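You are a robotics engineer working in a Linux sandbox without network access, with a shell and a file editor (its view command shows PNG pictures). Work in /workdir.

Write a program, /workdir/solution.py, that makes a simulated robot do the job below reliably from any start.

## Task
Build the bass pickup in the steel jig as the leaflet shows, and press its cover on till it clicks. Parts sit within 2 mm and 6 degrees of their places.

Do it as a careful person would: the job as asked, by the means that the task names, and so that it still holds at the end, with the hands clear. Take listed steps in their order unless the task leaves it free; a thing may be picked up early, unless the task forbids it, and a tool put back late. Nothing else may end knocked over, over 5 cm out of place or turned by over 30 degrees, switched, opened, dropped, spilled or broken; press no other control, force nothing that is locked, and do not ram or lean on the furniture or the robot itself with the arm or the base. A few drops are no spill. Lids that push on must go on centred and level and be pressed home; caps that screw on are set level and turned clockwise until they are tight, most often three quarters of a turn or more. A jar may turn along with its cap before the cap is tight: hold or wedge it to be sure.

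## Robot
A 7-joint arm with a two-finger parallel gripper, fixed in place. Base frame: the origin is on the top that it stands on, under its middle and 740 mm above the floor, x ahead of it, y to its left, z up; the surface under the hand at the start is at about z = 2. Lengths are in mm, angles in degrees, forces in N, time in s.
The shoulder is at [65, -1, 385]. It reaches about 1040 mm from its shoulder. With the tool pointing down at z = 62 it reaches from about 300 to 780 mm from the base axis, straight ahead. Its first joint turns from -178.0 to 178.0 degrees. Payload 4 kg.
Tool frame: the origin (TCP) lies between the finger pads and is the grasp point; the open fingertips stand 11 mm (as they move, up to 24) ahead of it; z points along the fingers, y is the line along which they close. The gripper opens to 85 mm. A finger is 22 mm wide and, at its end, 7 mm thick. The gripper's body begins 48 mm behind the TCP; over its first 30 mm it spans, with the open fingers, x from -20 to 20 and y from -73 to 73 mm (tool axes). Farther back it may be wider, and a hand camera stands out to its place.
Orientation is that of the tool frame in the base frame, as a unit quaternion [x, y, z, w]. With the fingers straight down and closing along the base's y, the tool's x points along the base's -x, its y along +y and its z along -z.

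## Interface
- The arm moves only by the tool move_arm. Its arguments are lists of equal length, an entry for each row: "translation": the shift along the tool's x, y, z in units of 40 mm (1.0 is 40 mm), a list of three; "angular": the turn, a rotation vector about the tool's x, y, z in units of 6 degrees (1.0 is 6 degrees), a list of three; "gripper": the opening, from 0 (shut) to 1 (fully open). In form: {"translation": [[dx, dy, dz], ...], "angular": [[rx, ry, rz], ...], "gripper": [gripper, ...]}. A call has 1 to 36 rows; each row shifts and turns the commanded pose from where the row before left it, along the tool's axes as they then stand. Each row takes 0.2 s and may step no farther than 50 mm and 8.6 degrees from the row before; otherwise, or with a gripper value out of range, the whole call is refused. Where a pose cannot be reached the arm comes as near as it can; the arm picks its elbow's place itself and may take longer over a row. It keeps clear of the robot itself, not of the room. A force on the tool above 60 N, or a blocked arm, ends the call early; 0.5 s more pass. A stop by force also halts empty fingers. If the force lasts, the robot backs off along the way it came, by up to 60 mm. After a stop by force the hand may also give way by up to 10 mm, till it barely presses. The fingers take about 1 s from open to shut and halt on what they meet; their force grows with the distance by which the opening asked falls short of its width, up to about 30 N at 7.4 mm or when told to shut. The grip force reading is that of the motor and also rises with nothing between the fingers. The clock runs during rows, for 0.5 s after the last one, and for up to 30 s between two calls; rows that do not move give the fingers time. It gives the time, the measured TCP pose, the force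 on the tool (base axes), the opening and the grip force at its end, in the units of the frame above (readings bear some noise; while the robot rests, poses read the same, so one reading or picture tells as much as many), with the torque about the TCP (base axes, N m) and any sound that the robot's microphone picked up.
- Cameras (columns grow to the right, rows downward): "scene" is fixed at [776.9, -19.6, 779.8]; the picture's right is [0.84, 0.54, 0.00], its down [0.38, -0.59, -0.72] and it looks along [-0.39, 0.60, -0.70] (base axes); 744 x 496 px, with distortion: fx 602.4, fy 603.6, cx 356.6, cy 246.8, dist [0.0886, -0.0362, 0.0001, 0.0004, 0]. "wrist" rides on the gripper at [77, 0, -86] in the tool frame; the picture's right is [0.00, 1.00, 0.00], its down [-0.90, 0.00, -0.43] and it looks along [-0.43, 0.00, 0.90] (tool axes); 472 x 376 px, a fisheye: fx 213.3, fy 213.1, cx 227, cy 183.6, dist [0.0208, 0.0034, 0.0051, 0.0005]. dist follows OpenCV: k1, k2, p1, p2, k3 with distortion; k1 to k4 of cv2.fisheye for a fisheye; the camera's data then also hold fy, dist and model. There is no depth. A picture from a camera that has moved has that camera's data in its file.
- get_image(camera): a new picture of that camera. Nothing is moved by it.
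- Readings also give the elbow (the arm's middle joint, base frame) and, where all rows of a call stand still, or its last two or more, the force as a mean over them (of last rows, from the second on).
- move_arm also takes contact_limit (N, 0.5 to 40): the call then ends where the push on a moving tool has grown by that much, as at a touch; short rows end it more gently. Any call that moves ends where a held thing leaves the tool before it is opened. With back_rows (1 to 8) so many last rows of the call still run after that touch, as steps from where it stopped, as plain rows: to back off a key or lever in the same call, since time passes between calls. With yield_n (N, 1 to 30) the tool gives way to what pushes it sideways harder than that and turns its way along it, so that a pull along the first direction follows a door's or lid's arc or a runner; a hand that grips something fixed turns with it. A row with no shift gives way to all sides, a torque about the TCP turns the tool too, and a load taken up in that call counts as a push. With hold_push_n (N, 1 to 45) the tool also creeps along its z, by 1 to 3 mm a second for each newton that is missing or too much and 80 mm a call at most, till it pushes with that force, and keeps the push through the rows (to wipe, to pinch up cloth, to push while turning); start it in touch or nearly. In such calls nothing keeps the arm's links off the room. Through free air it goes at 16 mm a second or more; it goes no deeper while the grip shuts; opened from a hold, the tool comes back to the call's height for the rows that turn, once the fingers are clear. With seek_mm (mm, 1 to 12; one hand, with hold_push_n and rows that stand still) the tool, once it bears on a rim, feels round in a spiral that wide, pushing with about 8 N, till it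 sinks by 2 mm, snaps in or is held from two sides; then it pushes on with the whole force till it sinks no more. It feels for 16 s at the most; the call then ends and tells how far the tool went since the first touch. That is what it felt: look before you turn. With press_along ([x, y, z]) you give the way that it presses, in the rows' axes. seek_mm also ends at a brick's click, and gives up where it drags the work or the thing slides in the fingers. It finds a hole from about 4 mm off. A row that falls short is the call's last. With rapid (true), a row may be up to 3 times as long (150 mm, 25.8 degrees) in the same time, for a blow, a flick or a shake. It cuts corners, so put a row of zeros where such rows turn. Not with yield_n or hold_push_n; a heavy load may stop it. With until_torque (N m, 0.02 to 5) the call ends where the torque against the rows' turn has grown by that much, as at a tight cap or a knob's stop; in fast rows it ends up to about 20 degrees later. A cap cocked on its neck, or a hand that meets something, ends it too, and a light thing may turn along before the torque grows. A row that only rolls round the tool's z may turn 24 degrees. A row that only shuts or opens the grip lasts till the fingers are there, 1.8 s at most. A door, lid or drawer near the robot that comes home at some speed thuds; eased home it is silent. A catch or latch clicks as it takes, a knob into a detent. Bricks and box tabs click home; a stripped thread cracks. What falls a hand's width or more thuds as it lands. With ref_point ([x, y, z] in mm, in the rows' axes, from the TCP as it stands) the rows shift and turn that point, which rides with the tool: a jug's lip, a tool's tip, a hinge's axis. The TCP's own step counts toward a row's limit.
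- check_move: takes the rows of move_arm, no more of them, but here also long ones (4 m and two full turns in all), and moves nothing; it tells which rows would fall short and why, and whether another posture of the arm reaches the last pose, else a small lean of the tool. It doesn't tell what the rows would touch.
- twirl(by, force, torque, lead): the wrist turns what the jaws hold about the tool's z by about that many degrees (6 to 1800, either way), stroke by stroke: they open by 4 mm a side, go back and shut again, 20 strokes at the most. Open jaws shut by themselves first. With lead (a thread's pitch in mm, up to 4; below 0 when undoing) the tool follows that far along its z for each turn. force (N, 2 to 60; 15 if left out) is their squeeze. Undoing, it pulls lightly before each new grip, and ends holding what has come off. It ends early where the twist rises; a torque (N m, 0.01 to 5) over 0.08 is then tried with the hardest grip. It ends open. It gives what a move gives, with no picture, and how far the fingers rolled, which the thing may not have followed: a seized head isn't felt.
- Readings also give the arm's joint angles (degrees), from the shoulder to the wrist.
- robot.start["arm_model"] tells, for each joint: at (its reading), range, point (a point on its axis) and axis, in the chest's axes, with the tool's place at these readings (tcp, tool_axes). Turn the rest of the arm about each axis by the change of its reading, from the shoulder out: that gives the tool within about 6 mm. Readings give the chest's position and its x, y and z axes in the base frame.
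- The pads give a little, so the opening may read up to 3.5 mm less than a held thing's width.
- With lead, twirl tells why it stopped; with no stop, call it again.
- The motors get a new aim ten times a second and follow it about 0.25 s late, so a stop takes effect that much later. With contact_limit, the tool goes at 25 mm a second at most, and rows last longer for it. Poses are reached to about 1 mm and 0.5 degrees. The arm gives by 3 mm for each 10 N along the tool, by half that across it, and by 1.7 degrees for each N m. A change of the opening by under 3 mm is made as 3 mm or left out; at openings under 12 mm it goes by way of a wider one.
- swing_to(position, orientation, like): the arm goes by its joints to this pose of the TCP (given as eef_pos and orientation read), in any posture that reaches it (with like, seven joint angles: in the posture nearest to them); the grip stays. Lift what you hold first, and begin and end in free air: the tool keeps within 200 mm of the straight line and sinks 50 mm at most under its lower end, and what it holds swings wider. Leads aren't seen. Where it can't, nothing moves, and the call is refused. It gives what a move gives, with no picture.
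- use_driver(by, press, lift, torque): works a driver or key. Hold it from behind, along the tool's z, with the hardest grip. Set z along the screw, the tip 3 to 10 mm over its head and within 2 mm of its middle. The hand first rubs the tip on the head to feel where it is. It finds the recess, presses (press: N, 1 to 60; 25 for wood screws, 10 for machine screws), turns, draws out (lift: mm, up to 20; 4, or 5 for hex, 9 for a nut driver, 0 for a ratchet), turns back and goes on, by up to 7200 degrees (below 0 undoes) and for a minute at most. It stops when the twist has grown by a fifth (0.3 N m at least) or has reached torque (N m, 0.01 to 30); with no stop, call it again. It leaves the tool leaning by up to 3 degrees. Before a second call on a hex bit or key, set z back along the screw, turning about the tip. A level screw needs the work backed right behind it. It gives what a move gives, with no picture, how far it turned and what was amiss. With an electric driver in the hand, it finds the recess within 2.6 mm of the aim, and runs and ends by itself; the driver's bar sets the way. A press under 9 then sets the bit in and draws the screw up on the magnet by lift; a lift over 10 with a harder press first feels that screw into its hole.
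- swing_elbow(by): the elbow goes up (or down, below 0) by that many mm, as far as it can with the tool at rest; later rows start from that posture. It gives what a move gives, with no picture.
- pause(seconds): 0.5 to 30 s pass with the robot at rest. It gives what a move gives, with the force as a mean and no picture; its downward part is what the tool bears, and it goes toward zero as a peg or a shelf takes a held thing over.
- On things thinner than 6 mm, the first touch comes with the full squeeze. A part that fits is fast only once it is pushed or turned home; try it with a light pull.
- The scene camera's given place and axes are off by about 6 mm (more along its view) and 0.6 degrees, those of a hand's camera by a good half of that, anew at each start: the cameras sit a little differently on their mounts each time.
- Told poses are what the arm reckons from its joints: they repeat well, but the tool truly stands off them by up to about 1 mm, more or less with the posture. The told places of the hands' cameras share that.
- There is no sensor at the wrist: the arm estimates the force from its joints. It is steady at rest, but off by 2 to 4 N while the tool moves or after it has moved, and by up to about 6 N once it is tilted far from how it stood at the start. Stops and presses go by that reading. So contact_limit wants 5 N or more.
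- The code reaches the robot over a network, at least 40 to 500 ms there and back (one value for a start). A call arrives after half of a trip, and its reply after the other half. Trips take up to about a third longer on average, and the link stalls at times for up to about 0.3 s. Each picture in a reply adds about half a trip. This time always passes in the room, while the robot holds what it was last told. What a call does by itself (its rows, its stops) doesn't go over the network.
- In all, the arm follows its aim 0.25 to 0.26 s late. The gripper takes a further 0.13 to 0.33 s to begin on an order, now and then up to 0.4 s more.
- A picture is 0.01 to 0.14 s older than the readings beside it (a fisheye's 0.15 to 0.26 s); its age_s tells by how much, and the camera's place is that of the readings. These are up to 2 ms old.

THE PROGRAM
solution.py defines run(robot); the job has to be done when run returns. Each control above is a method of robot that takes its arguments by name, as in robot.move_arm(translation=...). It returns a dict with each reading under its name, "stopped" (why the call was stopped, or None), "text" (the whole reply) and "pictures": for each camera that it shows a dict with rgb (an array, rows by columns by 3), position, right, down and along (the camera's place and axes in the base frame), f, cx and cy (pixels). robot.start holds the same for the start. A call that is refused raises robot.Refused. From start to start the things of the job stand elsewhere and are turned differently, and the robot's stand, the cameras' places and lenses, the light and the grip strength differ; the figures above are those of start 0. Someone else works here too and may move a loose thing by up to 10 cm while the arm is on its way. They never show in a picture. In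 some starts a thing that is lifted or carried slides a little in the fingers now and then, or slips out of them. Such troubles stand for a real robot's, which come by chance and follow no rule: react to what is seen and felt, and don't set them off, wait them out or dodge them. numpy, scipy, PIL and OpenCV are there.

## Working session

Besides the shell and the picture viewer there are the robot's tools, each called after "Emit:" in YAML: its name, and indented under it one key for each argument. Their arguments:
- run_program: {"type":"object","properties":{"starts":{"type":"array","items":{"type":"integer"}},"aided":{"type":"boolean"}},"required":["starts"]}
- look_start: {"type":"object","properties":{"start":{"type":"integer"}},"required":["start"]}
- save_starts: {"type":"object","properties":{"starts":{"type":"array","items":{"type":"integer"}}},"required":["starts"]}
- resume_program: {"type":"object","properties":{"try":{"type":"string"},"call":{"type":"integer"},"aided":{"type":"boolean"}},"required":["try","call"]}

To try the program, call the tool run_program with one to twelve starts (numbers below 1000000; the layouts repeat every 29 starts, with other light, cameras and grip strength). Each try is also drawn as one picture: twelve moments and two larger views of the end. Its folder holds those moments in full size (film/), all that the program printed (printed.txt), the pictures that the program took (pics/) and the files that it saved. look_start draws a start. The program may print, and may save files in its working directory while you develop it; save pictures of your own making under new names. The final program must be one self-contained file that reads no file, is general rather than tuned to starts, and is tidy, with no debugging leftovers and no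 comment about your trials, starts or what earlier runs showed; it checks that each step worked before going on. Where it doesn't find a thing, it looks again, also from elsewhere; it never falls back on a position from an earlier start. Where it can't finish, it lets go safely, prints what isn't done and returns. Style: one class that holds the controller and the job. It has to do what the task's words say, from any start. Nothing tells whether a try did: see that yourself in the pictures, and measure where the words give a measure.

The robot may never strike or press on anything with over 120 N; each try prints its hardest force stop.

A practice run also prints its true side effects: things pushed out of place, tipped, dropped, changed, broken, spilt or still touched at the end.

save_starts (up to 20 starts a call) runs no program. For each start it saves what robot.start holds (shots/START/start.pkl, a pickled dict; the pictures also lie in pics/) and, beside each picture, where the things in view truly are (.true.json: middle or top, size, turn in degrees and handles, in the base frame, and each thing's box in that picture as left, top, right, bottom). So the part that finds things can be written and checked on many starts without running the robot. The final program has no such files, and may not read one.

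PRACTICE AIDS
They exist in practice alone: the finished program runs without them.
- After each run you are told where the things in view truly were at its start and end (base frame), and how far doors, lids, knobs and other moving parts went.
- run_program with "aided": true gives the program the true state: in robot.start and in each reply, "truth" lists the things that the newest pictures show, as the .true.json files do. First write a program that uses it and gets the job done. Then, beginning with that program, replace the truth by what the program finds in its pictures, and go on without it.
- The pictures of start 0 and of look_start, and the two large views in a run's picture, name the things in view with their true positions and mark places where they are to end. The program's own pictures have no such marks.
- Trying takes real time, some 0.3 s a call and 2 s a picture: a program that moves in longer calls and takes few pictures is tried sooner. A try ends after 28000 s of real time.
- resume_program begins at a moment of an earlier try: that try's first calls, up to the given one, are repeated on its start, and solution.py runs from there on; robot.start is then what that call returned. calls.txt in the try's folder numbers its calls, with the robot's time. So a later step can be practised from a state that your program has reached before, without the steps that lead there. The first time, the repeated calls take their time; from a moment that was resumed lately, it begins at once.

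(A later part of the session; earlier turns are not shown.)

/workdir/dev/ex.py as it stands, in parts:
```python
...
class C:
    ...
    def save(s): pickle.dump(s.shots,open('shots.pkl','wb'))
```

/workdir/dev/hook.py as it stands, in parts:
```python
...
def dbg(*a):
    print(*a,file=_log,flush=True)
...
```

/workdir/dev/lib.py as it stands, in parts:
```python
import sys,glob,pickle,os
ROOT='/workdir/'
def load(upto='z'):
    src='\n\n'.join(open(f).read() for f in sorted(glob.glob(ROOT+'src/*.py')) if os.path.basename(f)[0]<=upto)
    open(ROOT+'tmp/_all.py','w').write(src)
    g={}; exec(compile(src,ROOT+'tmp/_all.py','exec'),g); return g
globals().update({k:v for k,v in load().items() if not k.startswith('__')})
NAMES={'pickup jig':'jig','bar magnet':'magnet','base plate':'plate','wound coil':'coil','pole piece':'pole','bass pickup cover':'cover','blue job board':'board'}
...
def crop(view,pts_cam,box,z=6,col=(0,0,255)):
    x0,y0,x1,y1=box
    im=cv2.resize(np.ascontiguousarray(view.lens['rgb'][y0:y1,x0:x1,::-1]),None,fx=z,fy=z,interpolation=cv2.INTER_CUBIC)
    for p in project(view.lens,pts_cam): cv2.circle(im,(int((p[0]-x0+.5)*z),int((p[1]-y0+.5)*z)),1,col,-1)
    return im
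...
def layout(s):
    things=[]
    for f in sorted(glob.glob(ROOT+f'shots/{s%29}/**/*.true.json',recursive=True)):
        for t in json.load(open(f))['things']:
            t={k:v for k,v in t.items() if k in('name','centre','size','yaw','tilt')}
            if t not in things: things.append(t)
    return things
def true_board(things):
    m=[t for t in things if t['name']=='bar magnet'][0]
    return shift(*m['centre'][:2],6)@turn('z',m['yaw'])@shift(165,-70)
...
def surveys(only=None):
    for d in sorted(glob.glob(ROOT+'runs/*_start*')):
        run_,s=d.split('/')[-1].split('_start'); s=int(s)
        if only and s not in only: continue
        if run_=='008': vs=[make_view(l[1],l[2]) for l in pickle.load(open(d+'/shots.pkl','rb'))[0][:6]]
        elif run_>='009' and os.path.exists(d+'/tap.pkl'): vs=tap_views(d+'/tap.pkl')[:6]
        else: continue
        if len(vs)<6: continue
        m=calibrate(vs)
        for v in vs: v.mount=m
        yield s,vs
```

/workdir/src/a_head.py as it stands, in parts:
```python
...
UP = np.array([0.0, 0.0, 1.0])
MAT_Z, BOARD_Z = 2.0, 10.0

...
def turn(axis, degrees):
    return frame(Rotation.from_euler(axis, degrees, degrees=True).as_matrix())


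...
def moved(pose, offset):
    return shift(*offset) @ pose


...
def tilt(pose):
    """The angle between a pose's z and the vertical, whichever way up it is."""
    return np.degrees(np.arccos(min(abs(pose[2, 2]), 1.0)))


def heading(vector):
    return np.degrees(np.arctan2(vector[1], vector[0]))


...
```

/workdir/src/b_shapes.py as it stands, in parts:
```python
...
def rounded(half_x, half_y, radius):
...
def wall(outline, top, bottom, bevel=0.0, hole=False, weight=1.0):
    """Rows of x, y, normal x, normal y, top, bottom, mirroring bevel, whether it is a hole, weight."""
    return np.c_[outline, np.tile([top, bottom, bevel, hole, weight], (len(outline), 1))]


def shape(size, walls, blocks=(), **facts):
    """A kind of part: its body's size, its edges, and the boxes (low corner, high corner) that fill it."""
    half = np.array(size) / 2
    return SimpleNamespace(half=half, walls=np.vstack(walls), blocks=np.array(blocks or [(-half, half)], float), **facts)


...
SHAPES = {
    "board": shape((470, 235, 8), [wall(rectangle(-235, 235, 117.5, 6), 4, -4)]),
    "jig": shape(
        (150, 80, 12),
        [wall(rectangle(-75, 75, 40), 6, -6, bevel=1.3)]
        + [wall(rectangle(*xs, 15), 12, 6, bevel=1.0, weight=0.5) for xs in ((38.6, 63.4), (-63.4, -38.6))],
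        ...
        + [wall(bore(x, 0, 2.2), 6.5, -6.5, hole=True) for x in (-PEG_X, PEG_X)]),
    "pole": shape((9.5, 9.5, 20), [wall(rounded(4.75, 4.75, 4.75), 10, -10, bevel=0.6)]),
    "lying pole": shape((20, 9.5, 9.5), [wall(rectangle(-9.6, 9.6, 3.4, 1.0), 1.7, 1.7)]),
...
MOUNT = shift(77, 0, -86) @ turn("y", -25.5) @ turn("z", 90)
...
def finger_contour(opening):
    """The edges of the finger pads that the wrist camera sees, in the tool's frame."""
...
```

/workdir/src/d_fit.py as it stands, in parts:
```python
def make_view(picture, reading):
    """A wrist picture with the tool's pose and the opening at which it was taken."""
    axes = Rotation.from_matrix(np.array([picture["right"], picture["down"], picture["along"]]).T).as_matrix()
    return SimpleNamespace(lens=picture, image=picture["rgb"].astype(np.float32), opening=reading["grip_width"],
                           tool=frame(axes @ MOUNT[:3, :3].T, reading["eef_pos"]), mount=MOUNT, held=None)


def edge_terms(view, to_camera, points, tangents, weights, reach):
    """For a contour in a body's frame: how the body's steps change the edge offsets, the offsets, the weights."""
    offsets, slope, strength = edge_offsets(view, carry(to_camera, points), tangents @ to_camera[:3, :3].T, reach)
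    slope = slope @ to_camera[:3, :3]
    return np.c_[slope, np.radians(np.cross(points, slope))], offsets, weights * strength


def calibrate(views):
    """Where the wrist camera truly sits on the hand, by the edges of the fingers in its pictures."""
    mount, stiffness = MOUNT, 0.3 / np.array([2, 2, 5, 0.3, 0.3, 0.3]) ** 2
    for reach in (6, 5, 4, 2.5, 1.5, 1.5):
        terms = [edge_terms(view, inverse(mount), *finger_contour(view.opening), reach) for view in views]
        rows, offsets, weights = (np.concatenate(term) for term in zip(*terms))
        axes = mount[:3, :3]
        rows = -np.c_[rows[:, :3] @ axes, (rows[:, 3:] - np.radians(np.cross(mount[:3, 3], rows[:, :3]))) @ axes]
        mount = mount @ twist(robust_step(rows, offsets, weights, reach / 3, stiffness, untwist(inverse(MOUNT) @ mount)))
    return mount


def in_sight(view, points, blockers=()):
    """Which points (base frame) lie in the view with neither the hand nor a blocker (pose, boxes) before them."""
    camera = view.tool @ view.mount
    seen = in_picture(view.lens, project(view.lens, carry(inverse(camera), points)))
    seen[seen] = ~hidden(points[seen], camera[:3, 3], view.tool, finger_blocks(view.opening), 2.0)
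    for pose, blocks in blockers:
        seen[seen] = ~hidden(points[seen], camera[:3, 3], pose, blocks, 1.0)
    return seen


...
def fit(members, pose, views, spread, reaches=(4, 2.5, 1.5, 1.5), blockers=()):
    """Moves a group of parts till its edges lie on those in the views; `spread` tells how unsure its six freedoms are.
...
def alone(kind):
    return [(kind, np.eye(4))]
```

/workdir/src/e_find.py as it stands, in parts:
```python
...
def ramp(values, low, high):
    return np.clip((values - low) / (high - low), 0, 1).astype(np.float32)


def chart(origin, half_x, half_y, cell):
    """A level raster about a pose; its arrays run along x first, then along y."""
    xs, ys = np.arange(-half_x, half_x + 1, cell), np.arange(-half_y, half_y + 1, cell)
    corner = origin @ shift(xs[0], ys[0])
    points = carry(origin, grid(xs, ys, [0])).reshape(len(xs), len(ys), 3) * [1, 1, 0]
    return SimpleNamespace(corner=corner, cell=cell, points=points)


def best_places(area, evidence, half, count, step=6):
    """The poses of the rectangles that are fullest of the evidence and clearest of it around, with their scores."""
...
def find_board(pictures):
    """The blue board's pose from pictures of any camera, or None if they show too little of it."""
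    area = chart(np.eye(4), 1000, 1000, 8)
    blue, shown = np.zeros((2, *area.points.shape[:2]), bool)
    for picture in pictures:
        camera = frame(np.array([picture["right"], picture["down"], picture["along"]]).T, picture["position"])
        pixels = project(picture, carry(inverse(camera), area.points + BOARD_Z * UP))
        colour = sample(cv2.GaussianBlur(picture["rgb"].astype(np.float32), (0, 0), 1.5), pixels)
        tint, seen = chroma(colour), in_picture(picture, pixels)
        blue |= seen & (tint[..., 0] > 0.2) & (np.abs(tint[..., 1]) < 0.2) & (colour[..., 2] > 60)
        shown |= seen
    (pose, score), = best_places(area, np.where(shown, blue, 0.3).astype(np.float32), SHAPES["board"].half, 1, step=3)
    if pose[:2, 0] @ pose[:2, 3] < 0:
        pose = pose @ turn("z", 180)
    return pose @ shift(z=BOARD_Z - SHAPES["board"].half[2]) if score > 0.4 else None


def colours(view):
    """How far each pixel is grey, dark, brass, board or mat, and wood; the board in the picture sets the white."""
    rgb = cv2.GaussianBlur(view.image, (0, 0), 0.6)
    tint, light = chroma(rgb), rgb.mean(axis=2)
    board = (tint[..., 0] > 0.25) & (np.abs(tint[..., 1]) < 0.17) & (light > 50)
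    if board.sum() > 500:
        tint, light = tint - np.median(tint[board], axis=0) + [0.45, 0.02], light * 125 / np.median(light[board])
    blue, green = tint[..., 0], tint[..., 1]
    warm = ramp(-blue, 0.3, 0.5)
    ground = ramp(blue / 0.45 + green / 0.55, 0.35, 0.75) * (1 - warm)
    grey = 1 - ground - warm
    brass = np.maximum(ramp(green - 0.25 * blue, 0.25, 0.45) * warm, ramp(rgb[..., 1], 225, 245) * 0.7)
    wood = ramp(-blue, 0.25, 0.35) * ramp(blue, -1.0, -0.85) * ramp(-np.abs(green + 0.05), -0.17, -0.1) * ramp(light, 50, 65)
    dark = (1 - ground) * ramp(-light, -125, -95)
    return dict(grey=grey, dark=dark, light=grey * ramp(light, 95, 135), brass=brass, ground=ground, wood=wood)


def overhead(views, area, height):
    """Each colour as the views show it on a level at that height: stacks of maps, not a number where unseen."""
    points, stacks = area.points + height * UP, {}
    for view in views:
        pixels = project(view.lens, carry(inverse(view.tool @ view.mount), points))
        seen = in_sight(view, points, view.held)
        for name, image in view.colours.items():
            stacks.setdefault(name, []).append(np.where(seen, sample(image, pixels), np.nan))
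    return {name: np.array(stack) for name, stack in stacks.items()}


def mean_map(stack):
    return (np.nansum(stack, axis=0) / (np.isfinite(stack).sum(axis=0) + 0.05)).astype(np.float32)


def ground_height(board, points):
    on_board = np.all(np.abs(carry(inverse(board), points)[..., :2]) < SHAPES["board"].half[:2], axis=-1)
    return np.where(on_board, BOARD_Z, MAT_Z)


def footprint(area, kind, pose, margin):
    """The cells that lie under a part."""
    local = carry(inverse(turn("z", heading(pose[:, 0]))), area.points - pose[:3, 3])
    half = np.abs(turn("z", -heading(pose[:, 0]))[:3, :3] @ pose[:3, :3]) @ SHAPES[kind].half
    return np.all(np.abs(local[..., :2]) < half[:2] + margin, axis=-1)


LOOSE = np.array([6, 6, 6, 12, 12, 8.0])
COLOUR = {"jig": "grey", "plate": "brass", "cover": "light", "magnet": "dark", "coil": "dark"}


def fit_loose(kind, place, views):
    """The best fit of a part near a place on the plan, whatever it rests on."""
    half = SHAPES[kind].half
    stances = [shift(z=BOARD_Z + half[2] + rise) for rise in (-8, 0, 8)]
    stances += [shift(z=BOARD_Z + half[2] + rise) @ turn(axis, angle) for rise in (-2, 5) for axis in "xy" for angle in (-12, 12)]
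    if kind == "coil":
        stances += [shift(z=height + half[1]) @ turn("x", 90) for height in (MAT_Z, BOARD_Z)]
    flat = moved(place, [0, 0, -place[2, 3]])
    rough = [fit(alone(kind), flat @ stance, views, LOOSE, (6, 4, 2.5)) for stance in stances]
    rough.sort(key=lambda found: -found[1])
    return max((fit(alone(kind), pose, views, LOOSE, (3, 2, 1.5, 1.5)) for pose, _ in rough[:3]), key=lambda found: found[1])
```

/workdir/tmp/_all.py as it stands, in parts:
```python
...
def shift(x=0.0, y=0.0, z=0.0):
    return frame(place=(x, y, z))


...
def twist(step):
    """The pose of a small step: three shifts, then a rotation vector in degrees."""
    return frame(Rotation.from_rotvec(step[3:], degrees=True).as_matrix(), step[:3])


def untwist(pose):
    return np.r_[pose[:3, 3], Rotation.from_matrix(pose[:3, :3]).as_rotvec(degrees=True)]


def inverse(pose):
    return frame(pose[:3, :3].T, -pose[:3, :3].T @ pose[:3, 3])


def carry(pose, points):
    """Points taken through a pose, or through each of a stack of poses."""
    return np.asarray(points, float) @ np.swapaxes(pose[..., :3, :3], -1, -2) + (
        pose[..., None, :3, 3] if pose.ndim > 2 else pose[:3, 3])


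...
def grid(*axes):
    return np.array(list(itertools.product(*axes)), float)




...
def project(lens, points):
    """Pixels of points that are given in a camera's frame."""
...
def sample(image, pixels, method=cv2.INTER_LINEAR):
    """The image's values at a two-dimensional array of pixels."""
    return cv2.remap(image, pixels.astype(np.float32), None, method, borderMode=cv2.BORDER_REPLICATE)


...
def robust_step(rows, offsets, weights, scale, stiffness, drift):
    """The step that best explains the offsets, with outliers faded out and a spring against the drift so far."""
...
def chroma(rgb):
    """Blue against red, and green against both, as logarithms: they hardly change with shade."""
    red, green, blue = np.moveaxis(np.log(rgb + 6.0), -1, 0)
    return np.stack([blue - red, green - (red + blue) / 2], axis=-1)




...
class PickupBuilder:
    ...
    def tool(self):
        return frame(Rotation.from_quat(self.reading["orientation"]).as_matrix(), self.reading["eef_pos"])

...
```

```bash
cd /workdir && python - <<'E'
s=open('src/d_fit.py').read()
i=s.index('def calibrate'); j=s.index('def in_sight')
s=s[:i]+'''def calibrate(views):
    """Where the wrist camera truly sits on the hand, by the edges of the fingers in its pictures."""
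    outlines, stiffness = [finger_contour(view.opening) for view in views], 0.3 / np.array([3, 3, 5, 0.3, 0.3, 0.3]) ** 2

    def refine(mount, reaches):
        for reach in reaches:
            terms = [edge_terms(view, inverse(mount), *outline, reach) for view, outline in zip(views, outlines)]
            rows, offsets, weights = (np.concatenate(term) for term in zip(*terms))
            turning = rows[:, 3:] - np.radians(np.cross(mount[:3, 3], rows[:, :3]))
            rows = -np.c_[rows[:, :3] @ mount[:3, :3], turning @ mount[:3, :3]]
            step = robust_step(rows, offsets, weights, reach / 3, stiffness, untwist(inverse(MOUNT) @ mount))
            mount = mount @ twist(step)
        return np.sum(weights * np.exp(-((offsets - rows @ step) / 0.6) ** 2)), mount

    tries = [refine(MOUNT @ shift(*offset), (4, 2.5, 1.5)) for offset in grid(range(-6, 7, 3), range(-6, 7, 3), (-5, 0, 5))]
    return refine(max(tries, key=lambda found: found[0])[1], (1.5, 1.5))[1]


'''+s[j:]
open('src/d_fit.py','w').write(s)
E
cd dev && python - <<'E'
s=open('lib.py').read()
s=s.replace("        m=calibrate(vs)\n","""        c=d+'/mount.npy'
        if not os.path.exists(c): np.save(c,calibrate(vs))
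        m=np.load(c)
""")
open('lib.py','w').write(s)
E
python - <<'E'
from lib import *
np.set_printoptions(precision=1,suppress=True,linewidth=200)
ims=[]
for s,vs in surveys():
    print(s,untwist(inverse(MOUNT)@vs[0].mount),end=' ')
    for t in layout(s):
        if t['name']=='wound coil' and t['tilt']>60:
            for v in vs:
                P=np.array([t['centre']],float)
                if in_sight(v,P)[0]:
                    c=project(v.lens,carry(inverse(v.tool@v.mount),P))[0].astype(int); c=np.clip(c,[25,45],[446,330])
                    ims.append(crop(v,P[:0],(c[0]-25,c[1]-45,c[0]+25,c[1]+45),4))
for tag,p,r,tr in pickle.load(open(ROOT+'runs/007_start7/shots.pkl','rb')):
    v=make_view(p,r)
    for t in tr:
        if t['name']=='wound coil' and t['tilt']>60:
            P=np.array([t['centre']],float)
            if in_sight(v,P)[0] and np.linalg.norm(p['position']-P)<200:
                    c=project(v.lens,carry(inverse(v.tool@v.mount),P))[0].astype(int); c=np.clip(c,[70,70],[400,305])
                    ims.append(crop(v,P[:0],(c[0]-70,c[1]-70,c[0]+70,c[1]+70),3)[:360])
cv2.imwrite(ROOT+'tmp/a.png',np.hstack(ims[:8]))
E
```

```text
29 [-0.   1.  -1.7 -0.2 -0.3 -0. ] 30 [-1.  -1.7  2.9 -0.2  0.3 -0.4] 44 [-2.4  1.8 -0.3  0.1  0.3 -0. ] 50 [ 1.6 -2.8  1.4  0.1  0.4 -0.1] 52 [ 1.5  0.2  3.   0.1  0.2 -0.4] 55 [ 0.9  2.2 -0.8  0.3 -0.1  0.1] 10 [-2.1  4.3 -2.4 -0.2 -0.   0.1] 11 [-3.   0.1  1.5  0.2  0.2 -0.1] 13 [ 1.4  3.2  1.3  0.1  0.3 -0. ] 14 [-0.4  0.3 -3.   0.  -0.1  0. ] 16 [2.9 0.8 3.9 0.2 0.2 0.4] 17 [-1.3  1.3 -1.9  0.3  0.2  0.2] 18 [-0.3 -0.9 -2.2 -0.   0.1 -0.1] 2 [-0.9  0.6 -8.   0.2  0.  -0.3] 20 [-1.1  1.1 -1.2 -0.  -0.1  0.3] 7 [-2.   2.   2.6  0.1  0.1 -0. ] 8 [ 3.7  1.3  9.8 -0.1  0.3  0.1] 
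```

View /workdir/tmp/a.png

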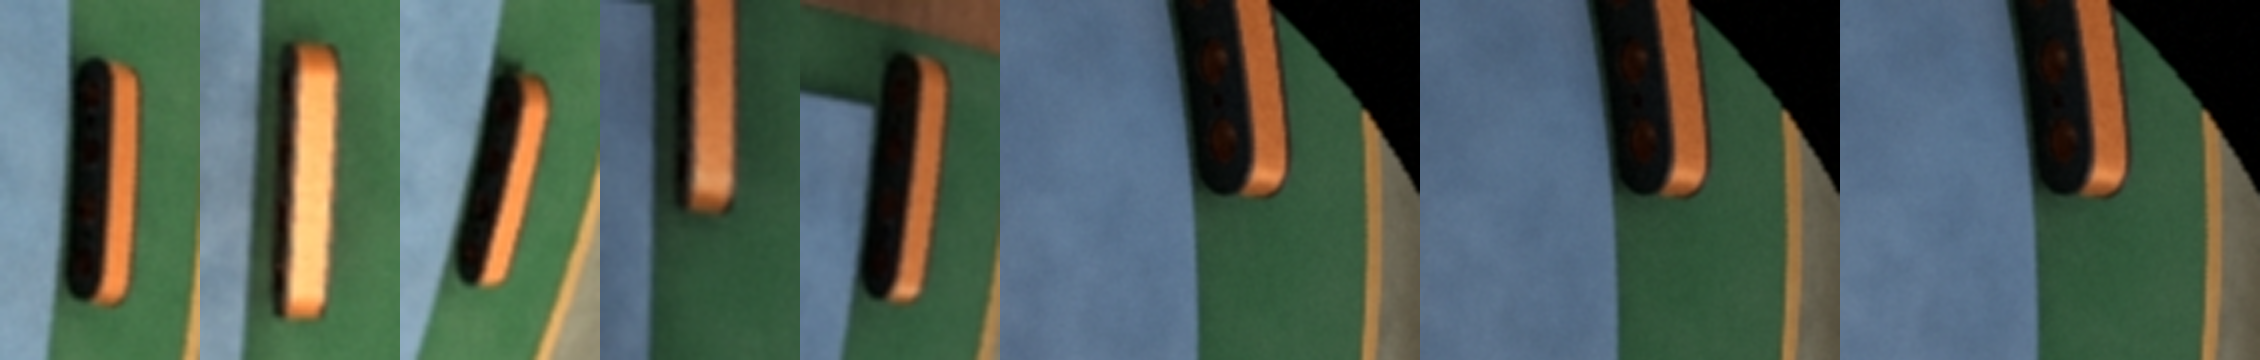

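```bash
cd /workdir && python - <<'E'
s=open('src/d_fit.py').read()
s=s.replace("(-5, 0, 5))]","range(-12, 13, 6))]").replace("np.array([3, 3, 5, 0.3","np.array([3, 3, 8, 0.3")
open('src/d_fit.py','w').write(s)
s=open('src/b_shapes.py').read()
s=s.replace('''    "pole": shape(''','''    "lying coil": shape((82.8, 20.8, 13), [wall(rounded(41.2, 10.2, 10.2), 5.3, -5.3)]),
    "pole": shape(''')
open('src/b_shapes.py','w').write(s)
s=open('src/e_find.py').read()
s=s[:s.index('def ground_height')]
s=s.replace('''    return dict(grey=grey, dark=dark, light=grey * ramp(light, 95, 135), brass=brass, ground=ground, wood=wood)''',
'''    return dict(grey=grey, dark=dark, light=grey * ramp(light, 95, 135), brass=brass, ground=ground, wood=wood,
                copper=ramp(-blue, 0.55, 0.85) * ramp(-green, -0.25, -0.15))''')
s=s.replace("points, stacks = area.points + height * UP, {}","points, stacks = area.points + np.multiply.outer(height, UP), {}")
s=s.replace("    return pose @ shift(z=BOARD_Z - SHAPES[\"board\"].half[2]) if","    return pose @ shift(z=BOARD_MIDDLE_Z) if").replace("area.points + BOARD_Z * UP","area.points + BOARD_MIDDLE_Z * UP")
s+='''def ground_height(board, points):
    """The height of the board's top where it lies, and of the mat under it elsewhere."""
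    half = SHAPES["board"].half
    on_board = np.all(np.abs(carry(inverse(board), points)[..., :2]) < half[:2], axis=-1)
    return board[2, 3] + np.where(on_board, half[2], -half[2])


def footprint(area, part, margin):
    """The cells that lie under a part."""
    level = turn("z", -heading(part.pose[:, 0]))
    half = np.abs(level[:3, :3] @ part.pose[:3, :3]) @ SHAPES[part.look].half
    return np.all(np.abs(carry(level, area.points - part.pose[:3, 3])[..., :2]) < half[:2] + margin, axis=-1)


LOOKS = {
    "jig": ("grey", (75, 40), (3, 3, 3, 8, 8, 5)),
    "plate": ("brass", (55, 26), (6, 6, 6, 12, 12, 8)),
    "cover": ("light", (45, 24), (6, 6, 6, 12, 12, 8)),
    "magnet": ("dark", (38, 16), (6, 6, 6, 4, 6, 8)),
    "coil": ("dark", (41, 10.4), (6, 6, 6, 8, 12, 8)),
    "lying coil": ("copper", (40, 5.3), (4, 4, 4, 2, 6, 8)),
    "pole": ("grey", (4.2, 4.2), (3, 3, 0.7, 3, 3, 0.01)),
    "lying pole": ("grey", (10, 3.4), (3, 3, 0.5, 0.01, 0.5, 12)),
}


def fit_loose(look, place, board, views):
    """The best fit of a part near a place on the plan, whatever it rests on: its pose and score."""
    half, spread = SHAPES[look].half, np.array(LOOKS[look][2])
    ground, top = ground_height(board, place[:3, 3]), ground_height(board, board[:3, 3])
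    if "pole" in look:
        stances = [shift(z=ground + half[2])]
    elif look == "lying coil":
        stances = [shift(z=ground + half[1]) @ turn("x", 90)]
    else:
        stances = [shift(z=top + half[2] + rise) for rise in (-8, 0, 8)]
        stances += [shift(z=top + half[2] + rise) @ turn(axis, angle) for rise in (-2, 5) for axis in "xy" for angle in (-12, 12)]
    flat = moved(place, -place[2, 3] * UP)
    rough = [fit(alone(look), flat @ stance, views, spread, (3, 2) if "pole" in look else (6, 4, 2.5)) for stance in stances]
    rough.sort(key=lambda found: -found[1])
    return max((fit(alone(look), pose, views, spread, (2, 1.5, 1.5)) for pose, _ in rough[:3]), key=lambda found: found[1])


def find_parts(views, board, area, wanted):
    """The loose parts that the views show, at most so many of each kind as are wanted."""
    ground = ground_height(board, area.points)
    levels = {"pole": ground + 20, "lying pole": ground + 6.5, None: board[2, 3] + 15}
    maps = {name: {colour: mean_map(stack) for colour, stack in overhead(views, area, height).items()}
            for name, height in levels.items()}
    taken, parts = np.zeros(ground.shape, bool), []
    for kind in ("jig", "plate", "cover", "magnet", "coil", "pole"):
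        count, candidates = wanted.get(kind, 0), []
        for look in [look for look in LOOKS if look.endswith(kind) and count]:
            colour, half, _ = LOOKS[look]
            level = maps.get(look, maps[None])
            evidence = np.where(taken, -0.3, 0.7 * level[colour] - 0.3 * level["ground"]).astype(np.float32)
            for place, match in best_places(area, evidence, np.array(half), count + 1 + count // 2):
                if match > 0.35:
                    pose, score = fit_loose(look, place, board, views)
                    candidates.append(SimpleNamespace(kind=kind, look=look, pose=pose, merit=match * score, match=match, score=score))
        for part in sorted(candidates, key=lambda part: -part.merit):
            if count and part.merit > 0.1 and not taken[footprint(area, part, -2)].any():
                taken |= footprint(area, part, 3)
                parts.append(part)
                count -= 1
            elif not taken[footprint(area, part, -2)].any():
                dbg('rej',part.look,round(part.match,2),round(part.score,2))
    return parts
'''
open('src/e_find.py','w').write(s)
s=open('src/a_head.py').read()
s=s.replace("MAT_Z, BOARD_Z = 2.0, 10.0","BOARD_MIDDLE_Z = 6.0")
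open('src/a_head.py','w').write(s)
s=open('dev/lib.py').read()
s=s.replace("g={}; exec","g={'dbg':lambda *a: DBG.append(a)}; exec").replace("ROOT='/workdir/'","ROOT='/workdir/'; DBG=[]")
open('dev/lib.py','w').write(s)
E
rm runs/*/mount.npy; cd dev && cat > tfind.py <<'E'
from lib import *
import time
np.set_printoptions(precision=1,suppress=True,linewidth=200)
stats={}
for s,vs in surveys(list(map(int,sys.argv[1:]))):
    t0=time.time(); L=layout(s); B0=true_board(L); DBG.clear()
    for v in vs: v.colours=colours(v); v.held=[]
    st=pickle.load(open(ROOT+f'shots/{s%29}/start.pkl','rb')); b=find_board(list(st['pictures'].values()))
    b,sc=fit(alone('board'),b,vs,np.array([15,15,2,.1,.1,3]),(16,12,8,5,3,2))
    area=chart(b,340,260,2); off=b[:3,3]-B0[:3,3]
    parts=find_parts(vs,b,area,dict(jig=1,plate=1,cover=1,magnet=1,coil=2,pole=8))
    print(s,off,len(parts),end=' ')
    for p in parts:
        T=min((t for t in L if NAMES.get(t['name'])==p.kind),key=lambda t:np.linalg.norm(t['centre']-p.pose[:3,3]))
        e=(p.pose@shift(z={'jig':7,'plate':4.5}.get(p.kind,0)))[:3,3]-T['centre']-off; tl=tilt(p.pose) if p.look!='lying pole' else 90; et=tl-min(T['tilt'],180-T['tilt'])
        bad=np.linalg.norm(e)>2 or abs(et)>4
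        if bad: print('BAD',p.look,e,'%.0f/%d m%.2f s%.2f'%(tl,T['tilt'],p.match,p.score),end='|')
        else: stats.setdefault(p.look,[]).append([*e,et,p.match*10,p.score*10])
    r=sorted(DBG,key=lambda a:-a[2]*a[3])[:2]; print([(a[1],float(round(a[2]*a[3],2))) for a in r],round(time.time()-t0))
for k,v in stats.items(): v=np.array(v); print(k,len(v),'mean',v.mean(0),'sd',v.std(0),'min merit',(v[:,4]*v[:,5]).min().round()/100)
E
python tfind.py
```

```text
29 [ 0.1  0.  -1.7] 14 BAD pole [-1.2  0.  -0.4] 5/0 m0.93 s0.73|BAD lying pole [-54.7 -14.3   3. ] 90/0 m0.87 s0.49|[('magnet', 0.44), ('lying pole', 0.42)] 6
30 [-0.5 -0.1 -1.6] 14 [('magnet', 0.45), ('pole', 0.41)] 6
44 [-0.4 -0.7 -1.8] 14 [('lying pole', 0.42), ('pole', 0.42)] 6
50 [ 0.5 -0.2 -1.7] 14 [('pole', 0.4), ('lying pole', 0.4)] 5
52 [ 0.4 -0.2 -1.8] 14 BAD pole [-0.9  0.1 -0.1] 4/0 m0.92 s0.78|[('pole', 0.38), ('lying pole', 0.38)] 6
55 [ 0.4 -0.4 -1.9] 14 BAD jig [ 0.1 -0.1  2.2] 1/0 m0.98 s0.86|BAD coil [0.2 0.  2.3] 13/12 m0.88 s0.77|BAD pole [ 0.7 -0.4  0.6] 4/0 m0.91 s0.64|[('magnet', 0.43), ('pole', 0.38)] 6
10 [ 0.3  0.2 -1.2] 14 BAD jig [ 0.3 -0.4  2. ] 1/0 m0.98 s0.89|BAD coil [-0.3 -0.2  2.1] 1/0 m0.89 s0.83|BAD coil [-0.9  0.1 -0.7] 4/0 m0.83 s0.79|[('magnet', 0.46), ('lying pole', 0.4)] 6
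11 [ 1.3  0.9 -0.9] 14 BAD jig [-0.  -0.   2.2] 0/0 m0.81 s0.71|BAD lying pole [-42.9 127.7  -4.3] 90/0 m0.84 s0.64|BAD lying pole [ 1.   1.7 -6. ] 90/25 m0.79 s0.63|[('pole', 0.49), ('lying pole', 0.47)] 6
13 [ 0.3  0.2 -1.4] 14 BAD lying pole [ 1.5 -1.4 -0.3] 90/90 m0.81 s0.61|[('pole', 0.49), ('lying pole', 0.44)] 6
14 [ 0.3  0.7 -1. ] 14 BAD pole [-0.5 -0.1  0. ] 5/0 m0.83 s0.70|[('pole', 0.4), ('pole', 0.39)] 6
16 [-0.6  1.1 -1. ] 14 BAD pole [-0.3 -0.4 -1.3] 5/0 m0.93 s0.72|BAD lying pole [-48.2  -9.5   2.8] 90/0 m0.84 s0.51|[('pole', 0.42), ('lying pole', 0.41)] 6
17 [-0.1  0.4 -1.2] 14 BAD coil [-0.4  0.8  1.9] 1/0 m0.89 s0.77|BAD lying pole [0.9 0.2 1.9] 90/90 m0.97 s0.72|BAD lying pole [46.3 38.  -4.7] 90/0 m0.81 s0.48|[('magnet', 0.51), ('lying pole', 0.38)] 6
18 [-0.4  1.2 -1.1] 14 [('lying pole', 0.41), ('lying pole', 0.4)] 6
2 [ 0.2  1.2 -0.7] 14 BAD cover [0.6 0.9 1.8] 1/0 m0.80 s0.92|BAD coil [1.2 0.5 1.8] 8/9 m0.80 s0.75|BAD pole [2.3 0.1 0.1] 4/0 m0.91 s0.66|BAD pole [1.9 0.1 0. ] 4/0 m0.90 s0.63|[('lying pole', 0.38), ('magnet', 0.37)] 6
20 [-0.4 -0.4 -1.9] 14 [('magnet', 0.48), ('pole', 0.44)] 6
7 [-0.3  0.9 -1. ] 14 BAD lying coil [  9.    2.4 -12.2] 86/90 m0.77 s0.56|BAD pole [-0.7 -0.3  0.1] 5/0 m0.96 s0.74|BAD lying pole [-49.6  50.1   2.6] 90/0 m0.82 s0.48|[('magnet', 0.48), ('pole', 0.39)] 6
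8 [ 0.   0.6 -1.1] 14 BAD pole [0.3 0.2 0.8] 4/0 m0.81 s0.67|BAD lying pole [ 2.2 -0.8  0.6] 90/90 m0.82 s0.58|[('magnet', 0.42), ('lying pole', 0.38)] 5
jig 14 mean [ 0.4 -0.1  1.5  1.1  9.6  8.2] sd [0.1 0.2 0.3 0.4 0.3 0.4] min merit 0.68
plate 17 mean [-0.1 -0.1  0.3  0.8  7.2  8.4] sd [0.3 0.2 0.6 0.8 0.6 0.4] min merit 0.5
cover 16 mean [-0.1 -0.   1.5  0.2  8.1  8.8] sd [0.2 0.1 0.4 0.4 0.2 0.6] min merit 0.58
magnet 17 mean [-0.2 -0.2  0.3  1.4  9.8  8.7] sd [0.2 0.3 0.4 0.4 0.  0.2] min merit 0.82
coil 27 mean [-0.   0.2  0.8  0.9  8.5  7.7] sd [0.4 0.2 0.6 0.8 0.3 0.6] min merit 0.51
pole 108 mean [-0.1 -0.   0.3  1.9  8.5  6.9] sd [0.4 0.3 0.5 0.9 0.7 0.4] min merit 0.43
lying pole 10 mean [ 0.5 -0.3  0.1  0.   9.   6.7] sd [1.  0.7 0.4 0.  0.8 1. ] min merit 0.46
lying coil 1 mean [-0.2  0.7 -0.4 -3.9  6.2  7.2] sd [0. 0. 0. 0. 0. 0.] min merit 0.45
```

```bash
cd /workdir && sed -i "s/dbg('rej',part.look,round(part.match,2),round(part.score,2))/dbg('rej',part.look,round(part.match,2),round(part.score,2),part.pose[:3,3])/" src/e_find.py && cd dev && cat > vfind.py <<'E'
from lib import *
ims=[]
for s,vs in surveys(list(map(int,sys.argv[1:]))):
    DBG.clear()
    for v in vs: v.colours={**colours(v),'r':v.image[...,0].copy(),'g':v.image[...,1].copy(),'b':v.image[...,2].copy()}; v.held=[]
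    st=pickle.load(open(ROOT+f'shots/{s%29}/start.pkl','rb')); b=find_board(list(st['pictures'].values()))
    b,sc=fit(alone('board'),b,vs,np.array([15,15,2,.1,.1,3]),(16,12,8,5,3,2))
    area=chart(b,340,260,2)
    parts=find_parts(vs,b,area,dict(jig=1,plate=1,cover=1,magnet=1,coil=2,pole=8))
    big=chart(b,340,260,1); m=overhead(vs,big,ground_height(b,big.points)+20)
    im=np.ascontiguousarray(np.stack([mean_map(m[c]) for c in 'bgr'],-1).astype(np.uint8))
    def px(p): q=carry(inverse(big.corner),p); return (int(q[1]),int(q[0]))
    for p in parts: cv2.circle(im,px(p.pose[:3,3]),9,(0,255,255) if 'lying' in p.look else (0,255,0)); cv2.putText(im,'%.2f'%p.merit,px(p.pose[:3,3]+[-10,0,0]),0,.35,(0,0,0))
    for r in DBG: cv2.circle(im,px(r[4]),9,(0,0,255)); cv2.putText(im,r[1][:2]+'%.2f'%(r[2]*r[3]),px(r[4]+[-10,0,0]),0,.35,(0,0,255))
    ims.append(im)
cv2.imwrite(ROOT+'tmp/a.png',np.hstack(ims))
E
python vfind.py 29 11 7
```

```text
(no output)
```

View /workdir/tmp/a.png

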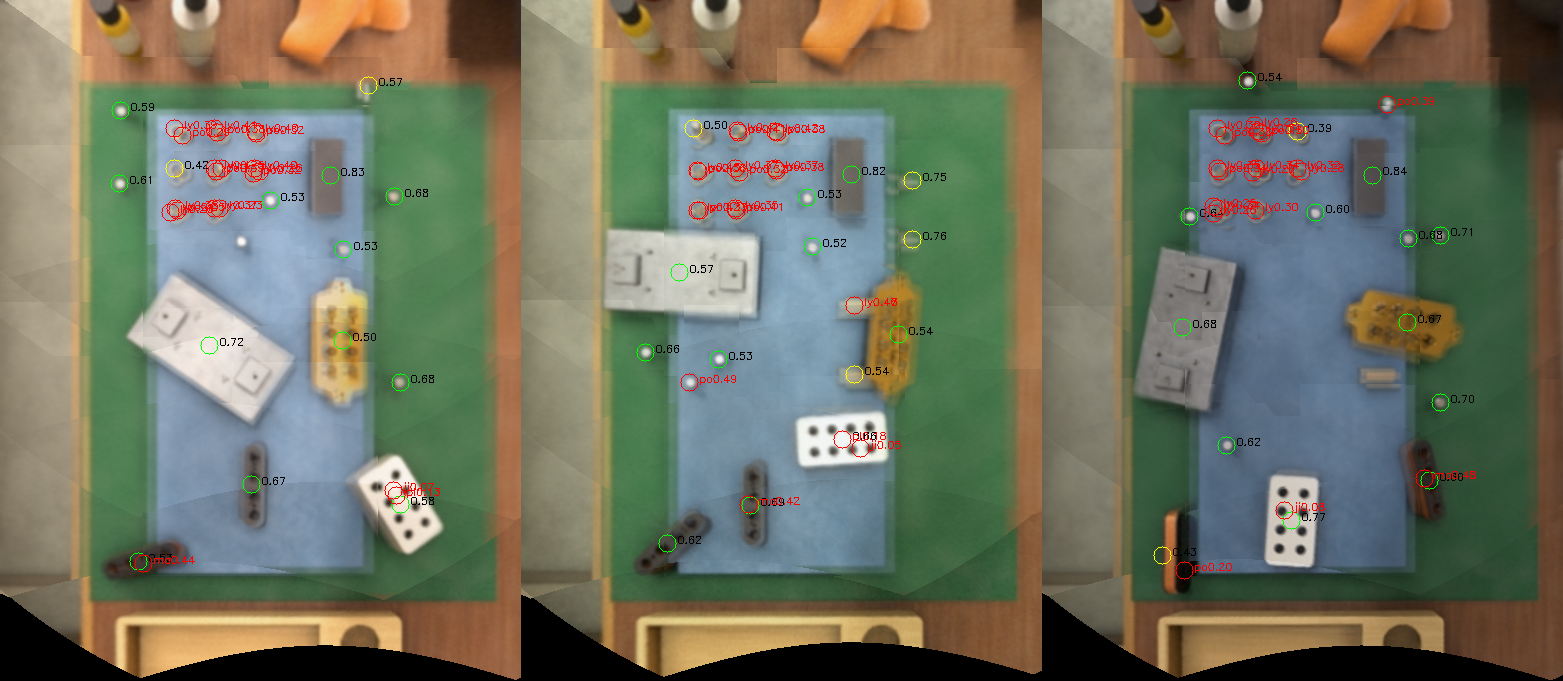

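```bash
cd /workdir/dev && cat > tpole.py <<'E'
from lib import *
np.set_printoptions(precision=2,suppress=True,linewidth=200)
F={}
for s,vs in surveys():
    L=layout(s)
    for v in vs:
        v.colours=colours(v); v.held=[]
        rgb=cv2.GaussianBlur(v.image,(0,0),.6); t=chroma(rgb); li=rgb.mean(2); m=(t[...,0]>.25)&(abs(t[...,1])<.17)&(li>50)
        v.t=np.dstack([t-np.median(t[m],0)+[.45,.02],li*125/np.median(li[m])]).astype(np.float32)
    b=true_board(L); b,sc=fit(alone('board'),b,vs,np.array([15,15,2,.1,.1,3]),(5,3,2))
    area=chart(b,340,260,2); DBG.clear()
    parts=find_parts(vs,b,area,dict(jig=1,plate=1,cover=1,magnet=1,coil=2))
    g=ground_height(b,area.points); taken=np.any([footprint(area,p,3) for p in parts],0)
    for look,h in (('pole',20),('lying pole',6.5)):
        lv={k:mean_map(m) for k,m in overhead(vs,area,g+h).items()}
        ev=np.where(taken,-.3,.7*lv['grey']-.3*lv['ground']).astype(np.float32)
        for place,match in best_places(area,ev,np.array(LOOKS[look][1]),22):
            if match<.35: continue
            pose,score=fit_loose(look,place,b,vs)
            T=min((t for t in L if t['name']=='pole piece'),key=lambda t:np.linalg.norm(t['centre']-pose[:3,3]))
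            d=np.linalg.norm(T['centre']-pose[:3,3]); ok=d<5 and (T['tilt']>60)==(look!='pole')
            P=carry(pose,grid((-2,0,2),(-2,0,2),[10]) if look=='pole' else grid(range(-7,8,2),(-1,1),[1.7]))
            Q=carry(pose,grid(range(-8,9,2),range(-8,9,2),[-5 if look=='pole' else 0]))
            f=[]
            for v in vs:
                if in_sight(v,P).all():
                    ic=inverse(v.tool@v.mount); a=sample(v.t,project(v.lens,carry(ic,P))[None])[0]; q=sample(v.t,project(v.lens,carry(ic,Q))[None])[0]
                    f.append([a[:,0].mean(),a[:,0].std(),a[:,2].mean()/100,a[:,2].std()/a[:,2].mean(),q[:,0].min()])
            if f: F.setdefault((look,'true' if ok else 'other pose' if d<14 else 'false'),[]).append([match,score,*np.mean(f,0),len(f),s,T['tilt']])
pickle.dump(F,open(ROOT+'tmp/F.pkl','wb'))
print('match score tint tintsd light lightsd mintint n')
for k,v in sorted(F.items()):
    v=np.array(v); print(k,len(v))
    for q in (0,5,50,95,100): print('    ',q,np.percentile(v[:,:8],q,axis=0))
    if k==('pole','true'): print(v[v[:,9]>10])
E
python tpole.py
```

```text
match score tint tintsd light lightsd mintint n
('lying pole', 'false') 344
     0 [ 0.64  0.28 -0.36  0.01  0.41  0.01 -1.12  1.  ]
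     5 [ 0.66  0.32 -0.18  0.12  0.97  0.1  -0.55  2.  ]
     50 [ 0.72  0.4  -0.09  0.2   1.17  0.2  -0.39  3.  ]
     95 [ 0.83  0.5   0.01  0.25  1.31  0.29 -0.24  3.  ]
     100 [ 0.87  0.67  0.08  0.3   2.36  0.33 -0.03  4.  ]
('lying pole', 'other pose') 8
     0 [ 0.68  0.45 -0.16  0.04  0.95  0.17 -0.49  2.  ]
     5 [ 0.69  0.45 -0.14  0.05  1.01  0.18 -0.47  2.  ]
     50 [ 0.69  0.51 -0.04  0.14  1.24  0.23 -0.33  2.5 ]
     95 [ 0.78  0.63  0.05  0.2   1.34  0.38 -0.12  4.  ]
     100 [ 0.79  0.64  0.06  0.21  1.34  0.43 -0.06  4.  ]
('lying pole', 'true') 22
     0 [ 0.66  0.44 -0.04  0.01  1.2   0.03 -0.31  2.  ]
     5 [ 0.69  0.45 -0.02  0.01  1.28  0.04 -0.18  2.  ]
     50 [ 0.81  0.63  0.02  0.03  1.61  0.15 -0.07  3.  ]
     95 [ 0.97  0.82  0.05  0.07  1.84  0.31 -0.01  4.  ]
     100 [ 0.98  0.82  0.08  0.08  1.84  0.32 -0.01  4.  ]
('pole', 'false') 227
     0 [ 0.42  0.08 -0.4   0.01  0.17  0.01 -1.94  1.  ]
     5 [ 0.44  0.24 -0.31  0.03  0.28  0.03 -1.8   1.  ]
     50 [ 0.59  0.48 -0.19  0.15  1.08  0.21 -0.4   2.  ]
     95 [ 0.73  0.62  0.07  0.22  1.24  0.36 -0.14  3.  ]
     100 [ 0.75  0.66  0.24  0.27  1.49  0.47 -0.03  4.  ]
('pole', 'other pose') 26
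     0 [ 0.45  0.28 -0.22  0.02  0.98  0.07 -0.44  2.  ]
     5 [ 0.46  0.29 -0.2   0.02  1.01  0.09 -0.43  2.  ]
     50 [ 0.53  0.39  0.02  0.05  1.13  0.24 -0.1   2.  ]
     95 [0.67 0.57 0.06 0.18 1.56 0.36 0.   3.  ]
     100 [0.88 0.59 0.07 0.22 1.69 0.48 0.03 3.  ]
('pole', 'true') 121
     0 [ 0.64  0.41 -0.08  0.01  1.28  0.02 -0.6   2.  ]
     5 [ 0.69  0.63 -0.04  0.01  1.34  0.03 -0.41  2.  ]
     50 [0.86 0.7  0.06 0.02 1.84 0.05 0.02 3.  ]
     95 [0.95 0.75 0.14 0.03 2.22 0.06 0.1  4.  ]
     100 [0.97 0.8  0.16 0.03 2.4  0.09 0.17 4.  ]
[[ 0.67  0.41  0.07  0.03  1.48  0.09 -0.4   2.   11.   25.  ]]
```

```bash
cd /workdir && python - <<'E'
s=open('src/e_find.py').read()
s=s.replace('''copper=ramp(-blue, 0.55, 0.85) * ramp(-green, -0.25, -0.15))''','''copper=ramp(-blue, 0.55, 0.85) * ramp(-green, -0.25, -0.15),
                steel=np.exp(-((blue - 0.04) / 0.2) ** 2 - (green / 0.2) ** 2) * ramp(light, 60, 120))''')
s=s.replace('''"lying coil": ("copper", (40, 5.3), (4, 4, 4, 2, 6, 8)),
    "pole": ("grey", (4.2, 4.2), (3, 3, 0.7, 3, 3, 0.01)),
    "lying pole": ("grey",''','''"lying coil": ("copper", (40, 5.3), (4, 0.3, 4, 1, 8, 2)),
    "pole": ("steel", (4.2, 4.2), (3, 3, 0.7, 3, 3, 0.01)),
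    "lying pole": ("steel",''')
s=s.replace('''levels = {"pole": ground + 20, "lying pole": ground + 6.5, None: board[2, 3] + 15}''','''levels = {"pole": ground + 20, "lying coil": ground + 20, "lying pole": ground + 6.5, None: board[2, 3] + 15}''')
s=s.replace("count + 1 + count // 2):","2 * count + 1):")
s=s.replace('''                    candidates.append(''','''                    match *= plain_steel(look, pose, views) ** 2 if kind == "pole" else 1
                    candidates.append(''')
s=s.replace('''def find_parts(''','''def plain_steel(look, pose, views):
    """How evenly the views show bright steel on the upper face of a pole piece."""
    face = carry(pose, grid((-2, 0, 2), (-2, 0, 2), [10]) if look == "pole" else grid(range(-7, 8, 2), (-1, 1), [1.7]))
    shares = [sample(view.colours["steel"], project(view.lens, carry(inverse(view.tool @ view.mount), face))[None]).mean()
              for view in views if in_sight(view, face, view.held).all()]
    return np.mean(shares or [0])


def find_parts(''')
open('src/e_find.py','w').write(s)
s=open('dev/tfind.py').read()
s=s.replace("bad=np.linalg.norm(e)>2 or abs(et)>4","bad=np.linalg.norm(e)>3 or abs(et)>6")
open('dev/tfind.py','w').write(s)
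E
cd dev; python tfind.py
```

```text
29 [ 0.1  0.  -1.7] 14 BAD pole [ -90.1 -116.4    0.2] 1/0 m0.41 s0.47|[('magnet', 0.44), ('magnet', 0.36)] 7
30 [-0.5 -0.1 -1.6] 14 [('magnet', 0.45), ('magnet', 0.4)] 7
44 [-0.4 -0.7 -1.8] 14 [('magnet', 0.38), ('magnet', 0.29)] 7
50 [ 0.5 -0.2 -1.7] 14 [('magnet', 0.36), ('magnet', 0.3)] 7
52 [ 0.4 -0.2 -1.8] 14 [('magnet', 0.3), ('magnet', 0.24)] 7
55 [ 0.4 -0.4 -1.9] 14 [('magnet', 0.43), ('magnet', 0.35)] 7
10 [ 0.3  0.2 -1.2] 14 [('magnet', 0.46), ('magnet', 0.43)] 7
11 [ 1.3  0.9 -0.9] 14 BAD pole [ -36.9 -133.1   -8.8] 1/25 m0.39 s0.49|[('magnet', 0.42), ('magnet', 0.4)] 7
13 [ 0.3  0.2 -1.4] 14 [('magnet', 0.42), ('magnet', 0.4)] 7
14 [ 0.3  0.7 -1. ] 14 [('magnet', 0.36), ('magnet', 0.33)] 7
16 [-0.6  1.1 -1. ] 14 [('magnet', 0.41), ('magnet', 0.31)] 7
17 [-0.1  0.4 -1.2] 14 [('magnet', 0.51), ('magnet', 0.45)] 7
18 [-0.4  1.2 -1.1] 14 [('magnet', 0.38), ('magnet', 0.29)] 7
2 [ 0.2  1.2 -0.7] 14 [('magnet', 0.43), ('magnet', 0.37)] 7
20 [-0.4 -0.4 -1.9] 14 [('magnet', 0.48), ('magnet', 0.36)] 7
7 [-0.3  0.9 -1. ] 14 BAD pole [-1.7 -1.  -5.8] 5/0 m0.61 s0.43|[('magnet', 0.48), ('magnet', 0.38)] 7
8 [ 0.   0.6 -1.1] 14 [('magnet', 0.42), ('magnet', 0.32)] 7
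jig 17 mean [ 0.4 -0.2  1.6  1.1  9.6  8.2] sd [0.2 0.2 0.4 0.4 0.5 0.5] min merit 0.57
plate 17 mean [-0.1 -0.1  0.3  0.8  7.2  8.4] sd [0.3 0.2 0.6 0.8 0.6 0.4] min merit 0.5
cover 17 mean [-0.1  0.   1.5  0.3  8.1  8.9] sd [0.3 0.2 0.4 0.4 0.2 0.6] min merit 0.58
magnet 17 mean [-0.2 -0.2  0.3  1.4  9.8  8.7] sd [0.2 0.3 0.4 0.4 0.  0.2] min merit 0.82
coil 32 mean [-0.   0.2  0.9  1.   8.5  7.7] sd [0.5 0.3 0.8 1.  0.3 0.6] min merit 0.51
lying pole 14 mean [ 0.7 -0.5  0.2  0.   6.3  6.5] sd [1.  0.8 0.6 0.  1.4 1. ] min merit 0.23
pole 119 mean [-0.1 -0.   0.3  2.1  5.4  6.9] sd [0.5 0.3 0.5 1.1 1.3 0.4] min merit 0.18
lying coil 2 mean [-0.   0.4  0.2 -2.7  7.   7.5] sd [0.4 0.2 0.  0.3 0.8 0.2] min merit 0.46
```

```bash
cd /workdir && python - <<'E'
s=open('src/e_find.py').read()
s=s.replace('''    ground, top = ground_height(board, place[:3, 3]), ground_height(board, board[:3, 3])
    if "pole" in look:
        stances = [shift(z=ground + half[2])]
    elif look == "lying coil":
        stances = [shift(z=ground + half[1]) @ turn("x", 90)]
    else:
''','''    grounds = np.unique(ground_height(board, place[:3, 3] + grid((-7, 7), (-7, 7), [0])))
    top = ground_height(board, board[:3, 3])
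    if "pole" in look:
        stances = [shift(z=ground + half[2]) for ground in grounds]
    elif look == "lying coil":
        stances = [shift(z=ground + half[1]) @ turn("x", 90) for ground in grounds]
    else:
''')
s=s.replace("steel=np.exp(-((blue - 0.04) / 0.2) ** 2 - (green / 0.2) ** 2)","steel=(1 - ramp(np.hypot(blue - 0.05, green), 0.12, 0.3))")
open('src/e_find.py','w').write(s)
E
cd dev; cat > t2.py <<'E'
from lib import *
np.set_printoptions(precision=2,suppress=True,linewidth=200)
for s,vs in surveys([29,11]):
    L=layout(s)
    for v in vs: v.colours=colours(v); v.held=[]
    b=true_board(L); b,sc=fit(alone('board'),b,vs,np.array([15,15,2,.1,.1,3]),(5,3,2))
    area=chart(b,340,260,2); g=ground_height(b,area.points)
    lv={k:mean_map(m) for k,m in overhead(vs,area,g+20).items()}
    ev=(.7*lv['steel']-.3*lv['ground']).astype(np.float32)
    for place,match in best_places(area,ev,np.array(LOOKS['pole'][1]),40):
        T=min((t for t in L if t['name']=='pole piece'),key=lambda t:np.linalg.norm(t['centre'][:2]-place[:2,3]))
        if np.linalg.norm(T['centre'][:2]-place[:2,3])<9:
            pose,score=fit_loose('pole',place,b,vs)
            print(s,T['centre'],T['tilt'],place[:2,3],pose[:3,3],round(match,2),round(score,2),round(plain_steel('pole',pose,vs),2))
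E
python t2.py; python tfind.py 29 11 7 | head -3
```

```text
29 [455.0, 323.0, 12.0] 0 [455.26 324.15] [455.79 323.76  10.82] 0.89 0.68 0.99
29 [305.0, 340.0, 20.0] 0 [305.25 340.04] [305.06 340.08  17.96] 0.85 0.66 0.99
29 [182.0, 336.0, 12.0] 0 [183.25 335.95] [180.84 336.03   9.12] 0.81 0.72 0.92
29 [176.0, 522.0, 12.0] 0 [177.11 521.94] [174.92 522.08   9.95] 0.8 0.73 0.93
29 [232.0, 389.0, 20.0] 0 [233.21 389.98] [232.07 389.27  17.82] 0.8 0.68 1.0
29 [454.0, 251.0, 12.0] 0 [453.31 252.15] [455.24 250.98  10.22] 0.79 0.71 0.97
29 [334.0, 381.0, 20.0] 0 [333.21 382.06] [334.26 381.1   18.46] 0.72 0.65 0.95
11 [500.0, 542.0, 12.0] 0 [502.3  542.95] [501.63 543.36  12.65] 0.88 0.74 0.98
11 [339.0, 388.0, 20.0] 0 [340.32 388.93] [339.84 388.55  18.44] 0.86 0.62 0.99
11 [427.0, 549.0, 20.0] 0 [428.3  550.94] [428.48 550.03  20.  ] 0.81 0.65 0.96
11 [456.0, 572.0, 20.0] 0 [456.3  572.94] [457.28 573.18  19.54] 0.77 0.64 0.93
11 [334.0, 437.0, 20.0] 0 [334.31 438.93] [335.1  437.8   19.17] 0.76 0.69 0.93
11 [451.0, 317.0, 21.0] 25 [452.33 314.94] [453.29 317.12  18.76] 0.69 0.51 0.93
11 [235.0, 370.0, 7.0] 90 [240.32 372.92] [238.57 373.52  10.67] 0.43 0.32 0.48
11 [234.0, 430.0, 7.0] 90 [240.32 430.92] [239.94 432.52  11.15] 0.4 0.29 0.44
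11 [451.0, 317.0, 21.0] 25 [446.33 318.94] [447.58 322.51  19.52] 0.39 0.61 0.33
29 [ 0.1  0.  -1.7] 14 [('magnet', 0.44), ('magnet', 0.36)] 7
11 [ 1.3  0.9 -0.9] 14 BAD pole [ 0.7 -0.9 -1.4] 3/25 m0.60 s0.48|[('magnet', 0.42), ('magnet', 0.4)] 8
7 [-0.3  0.9 -1. ] 14 [('magnet', 0.48), ('magnet', 0.38)] 7
```

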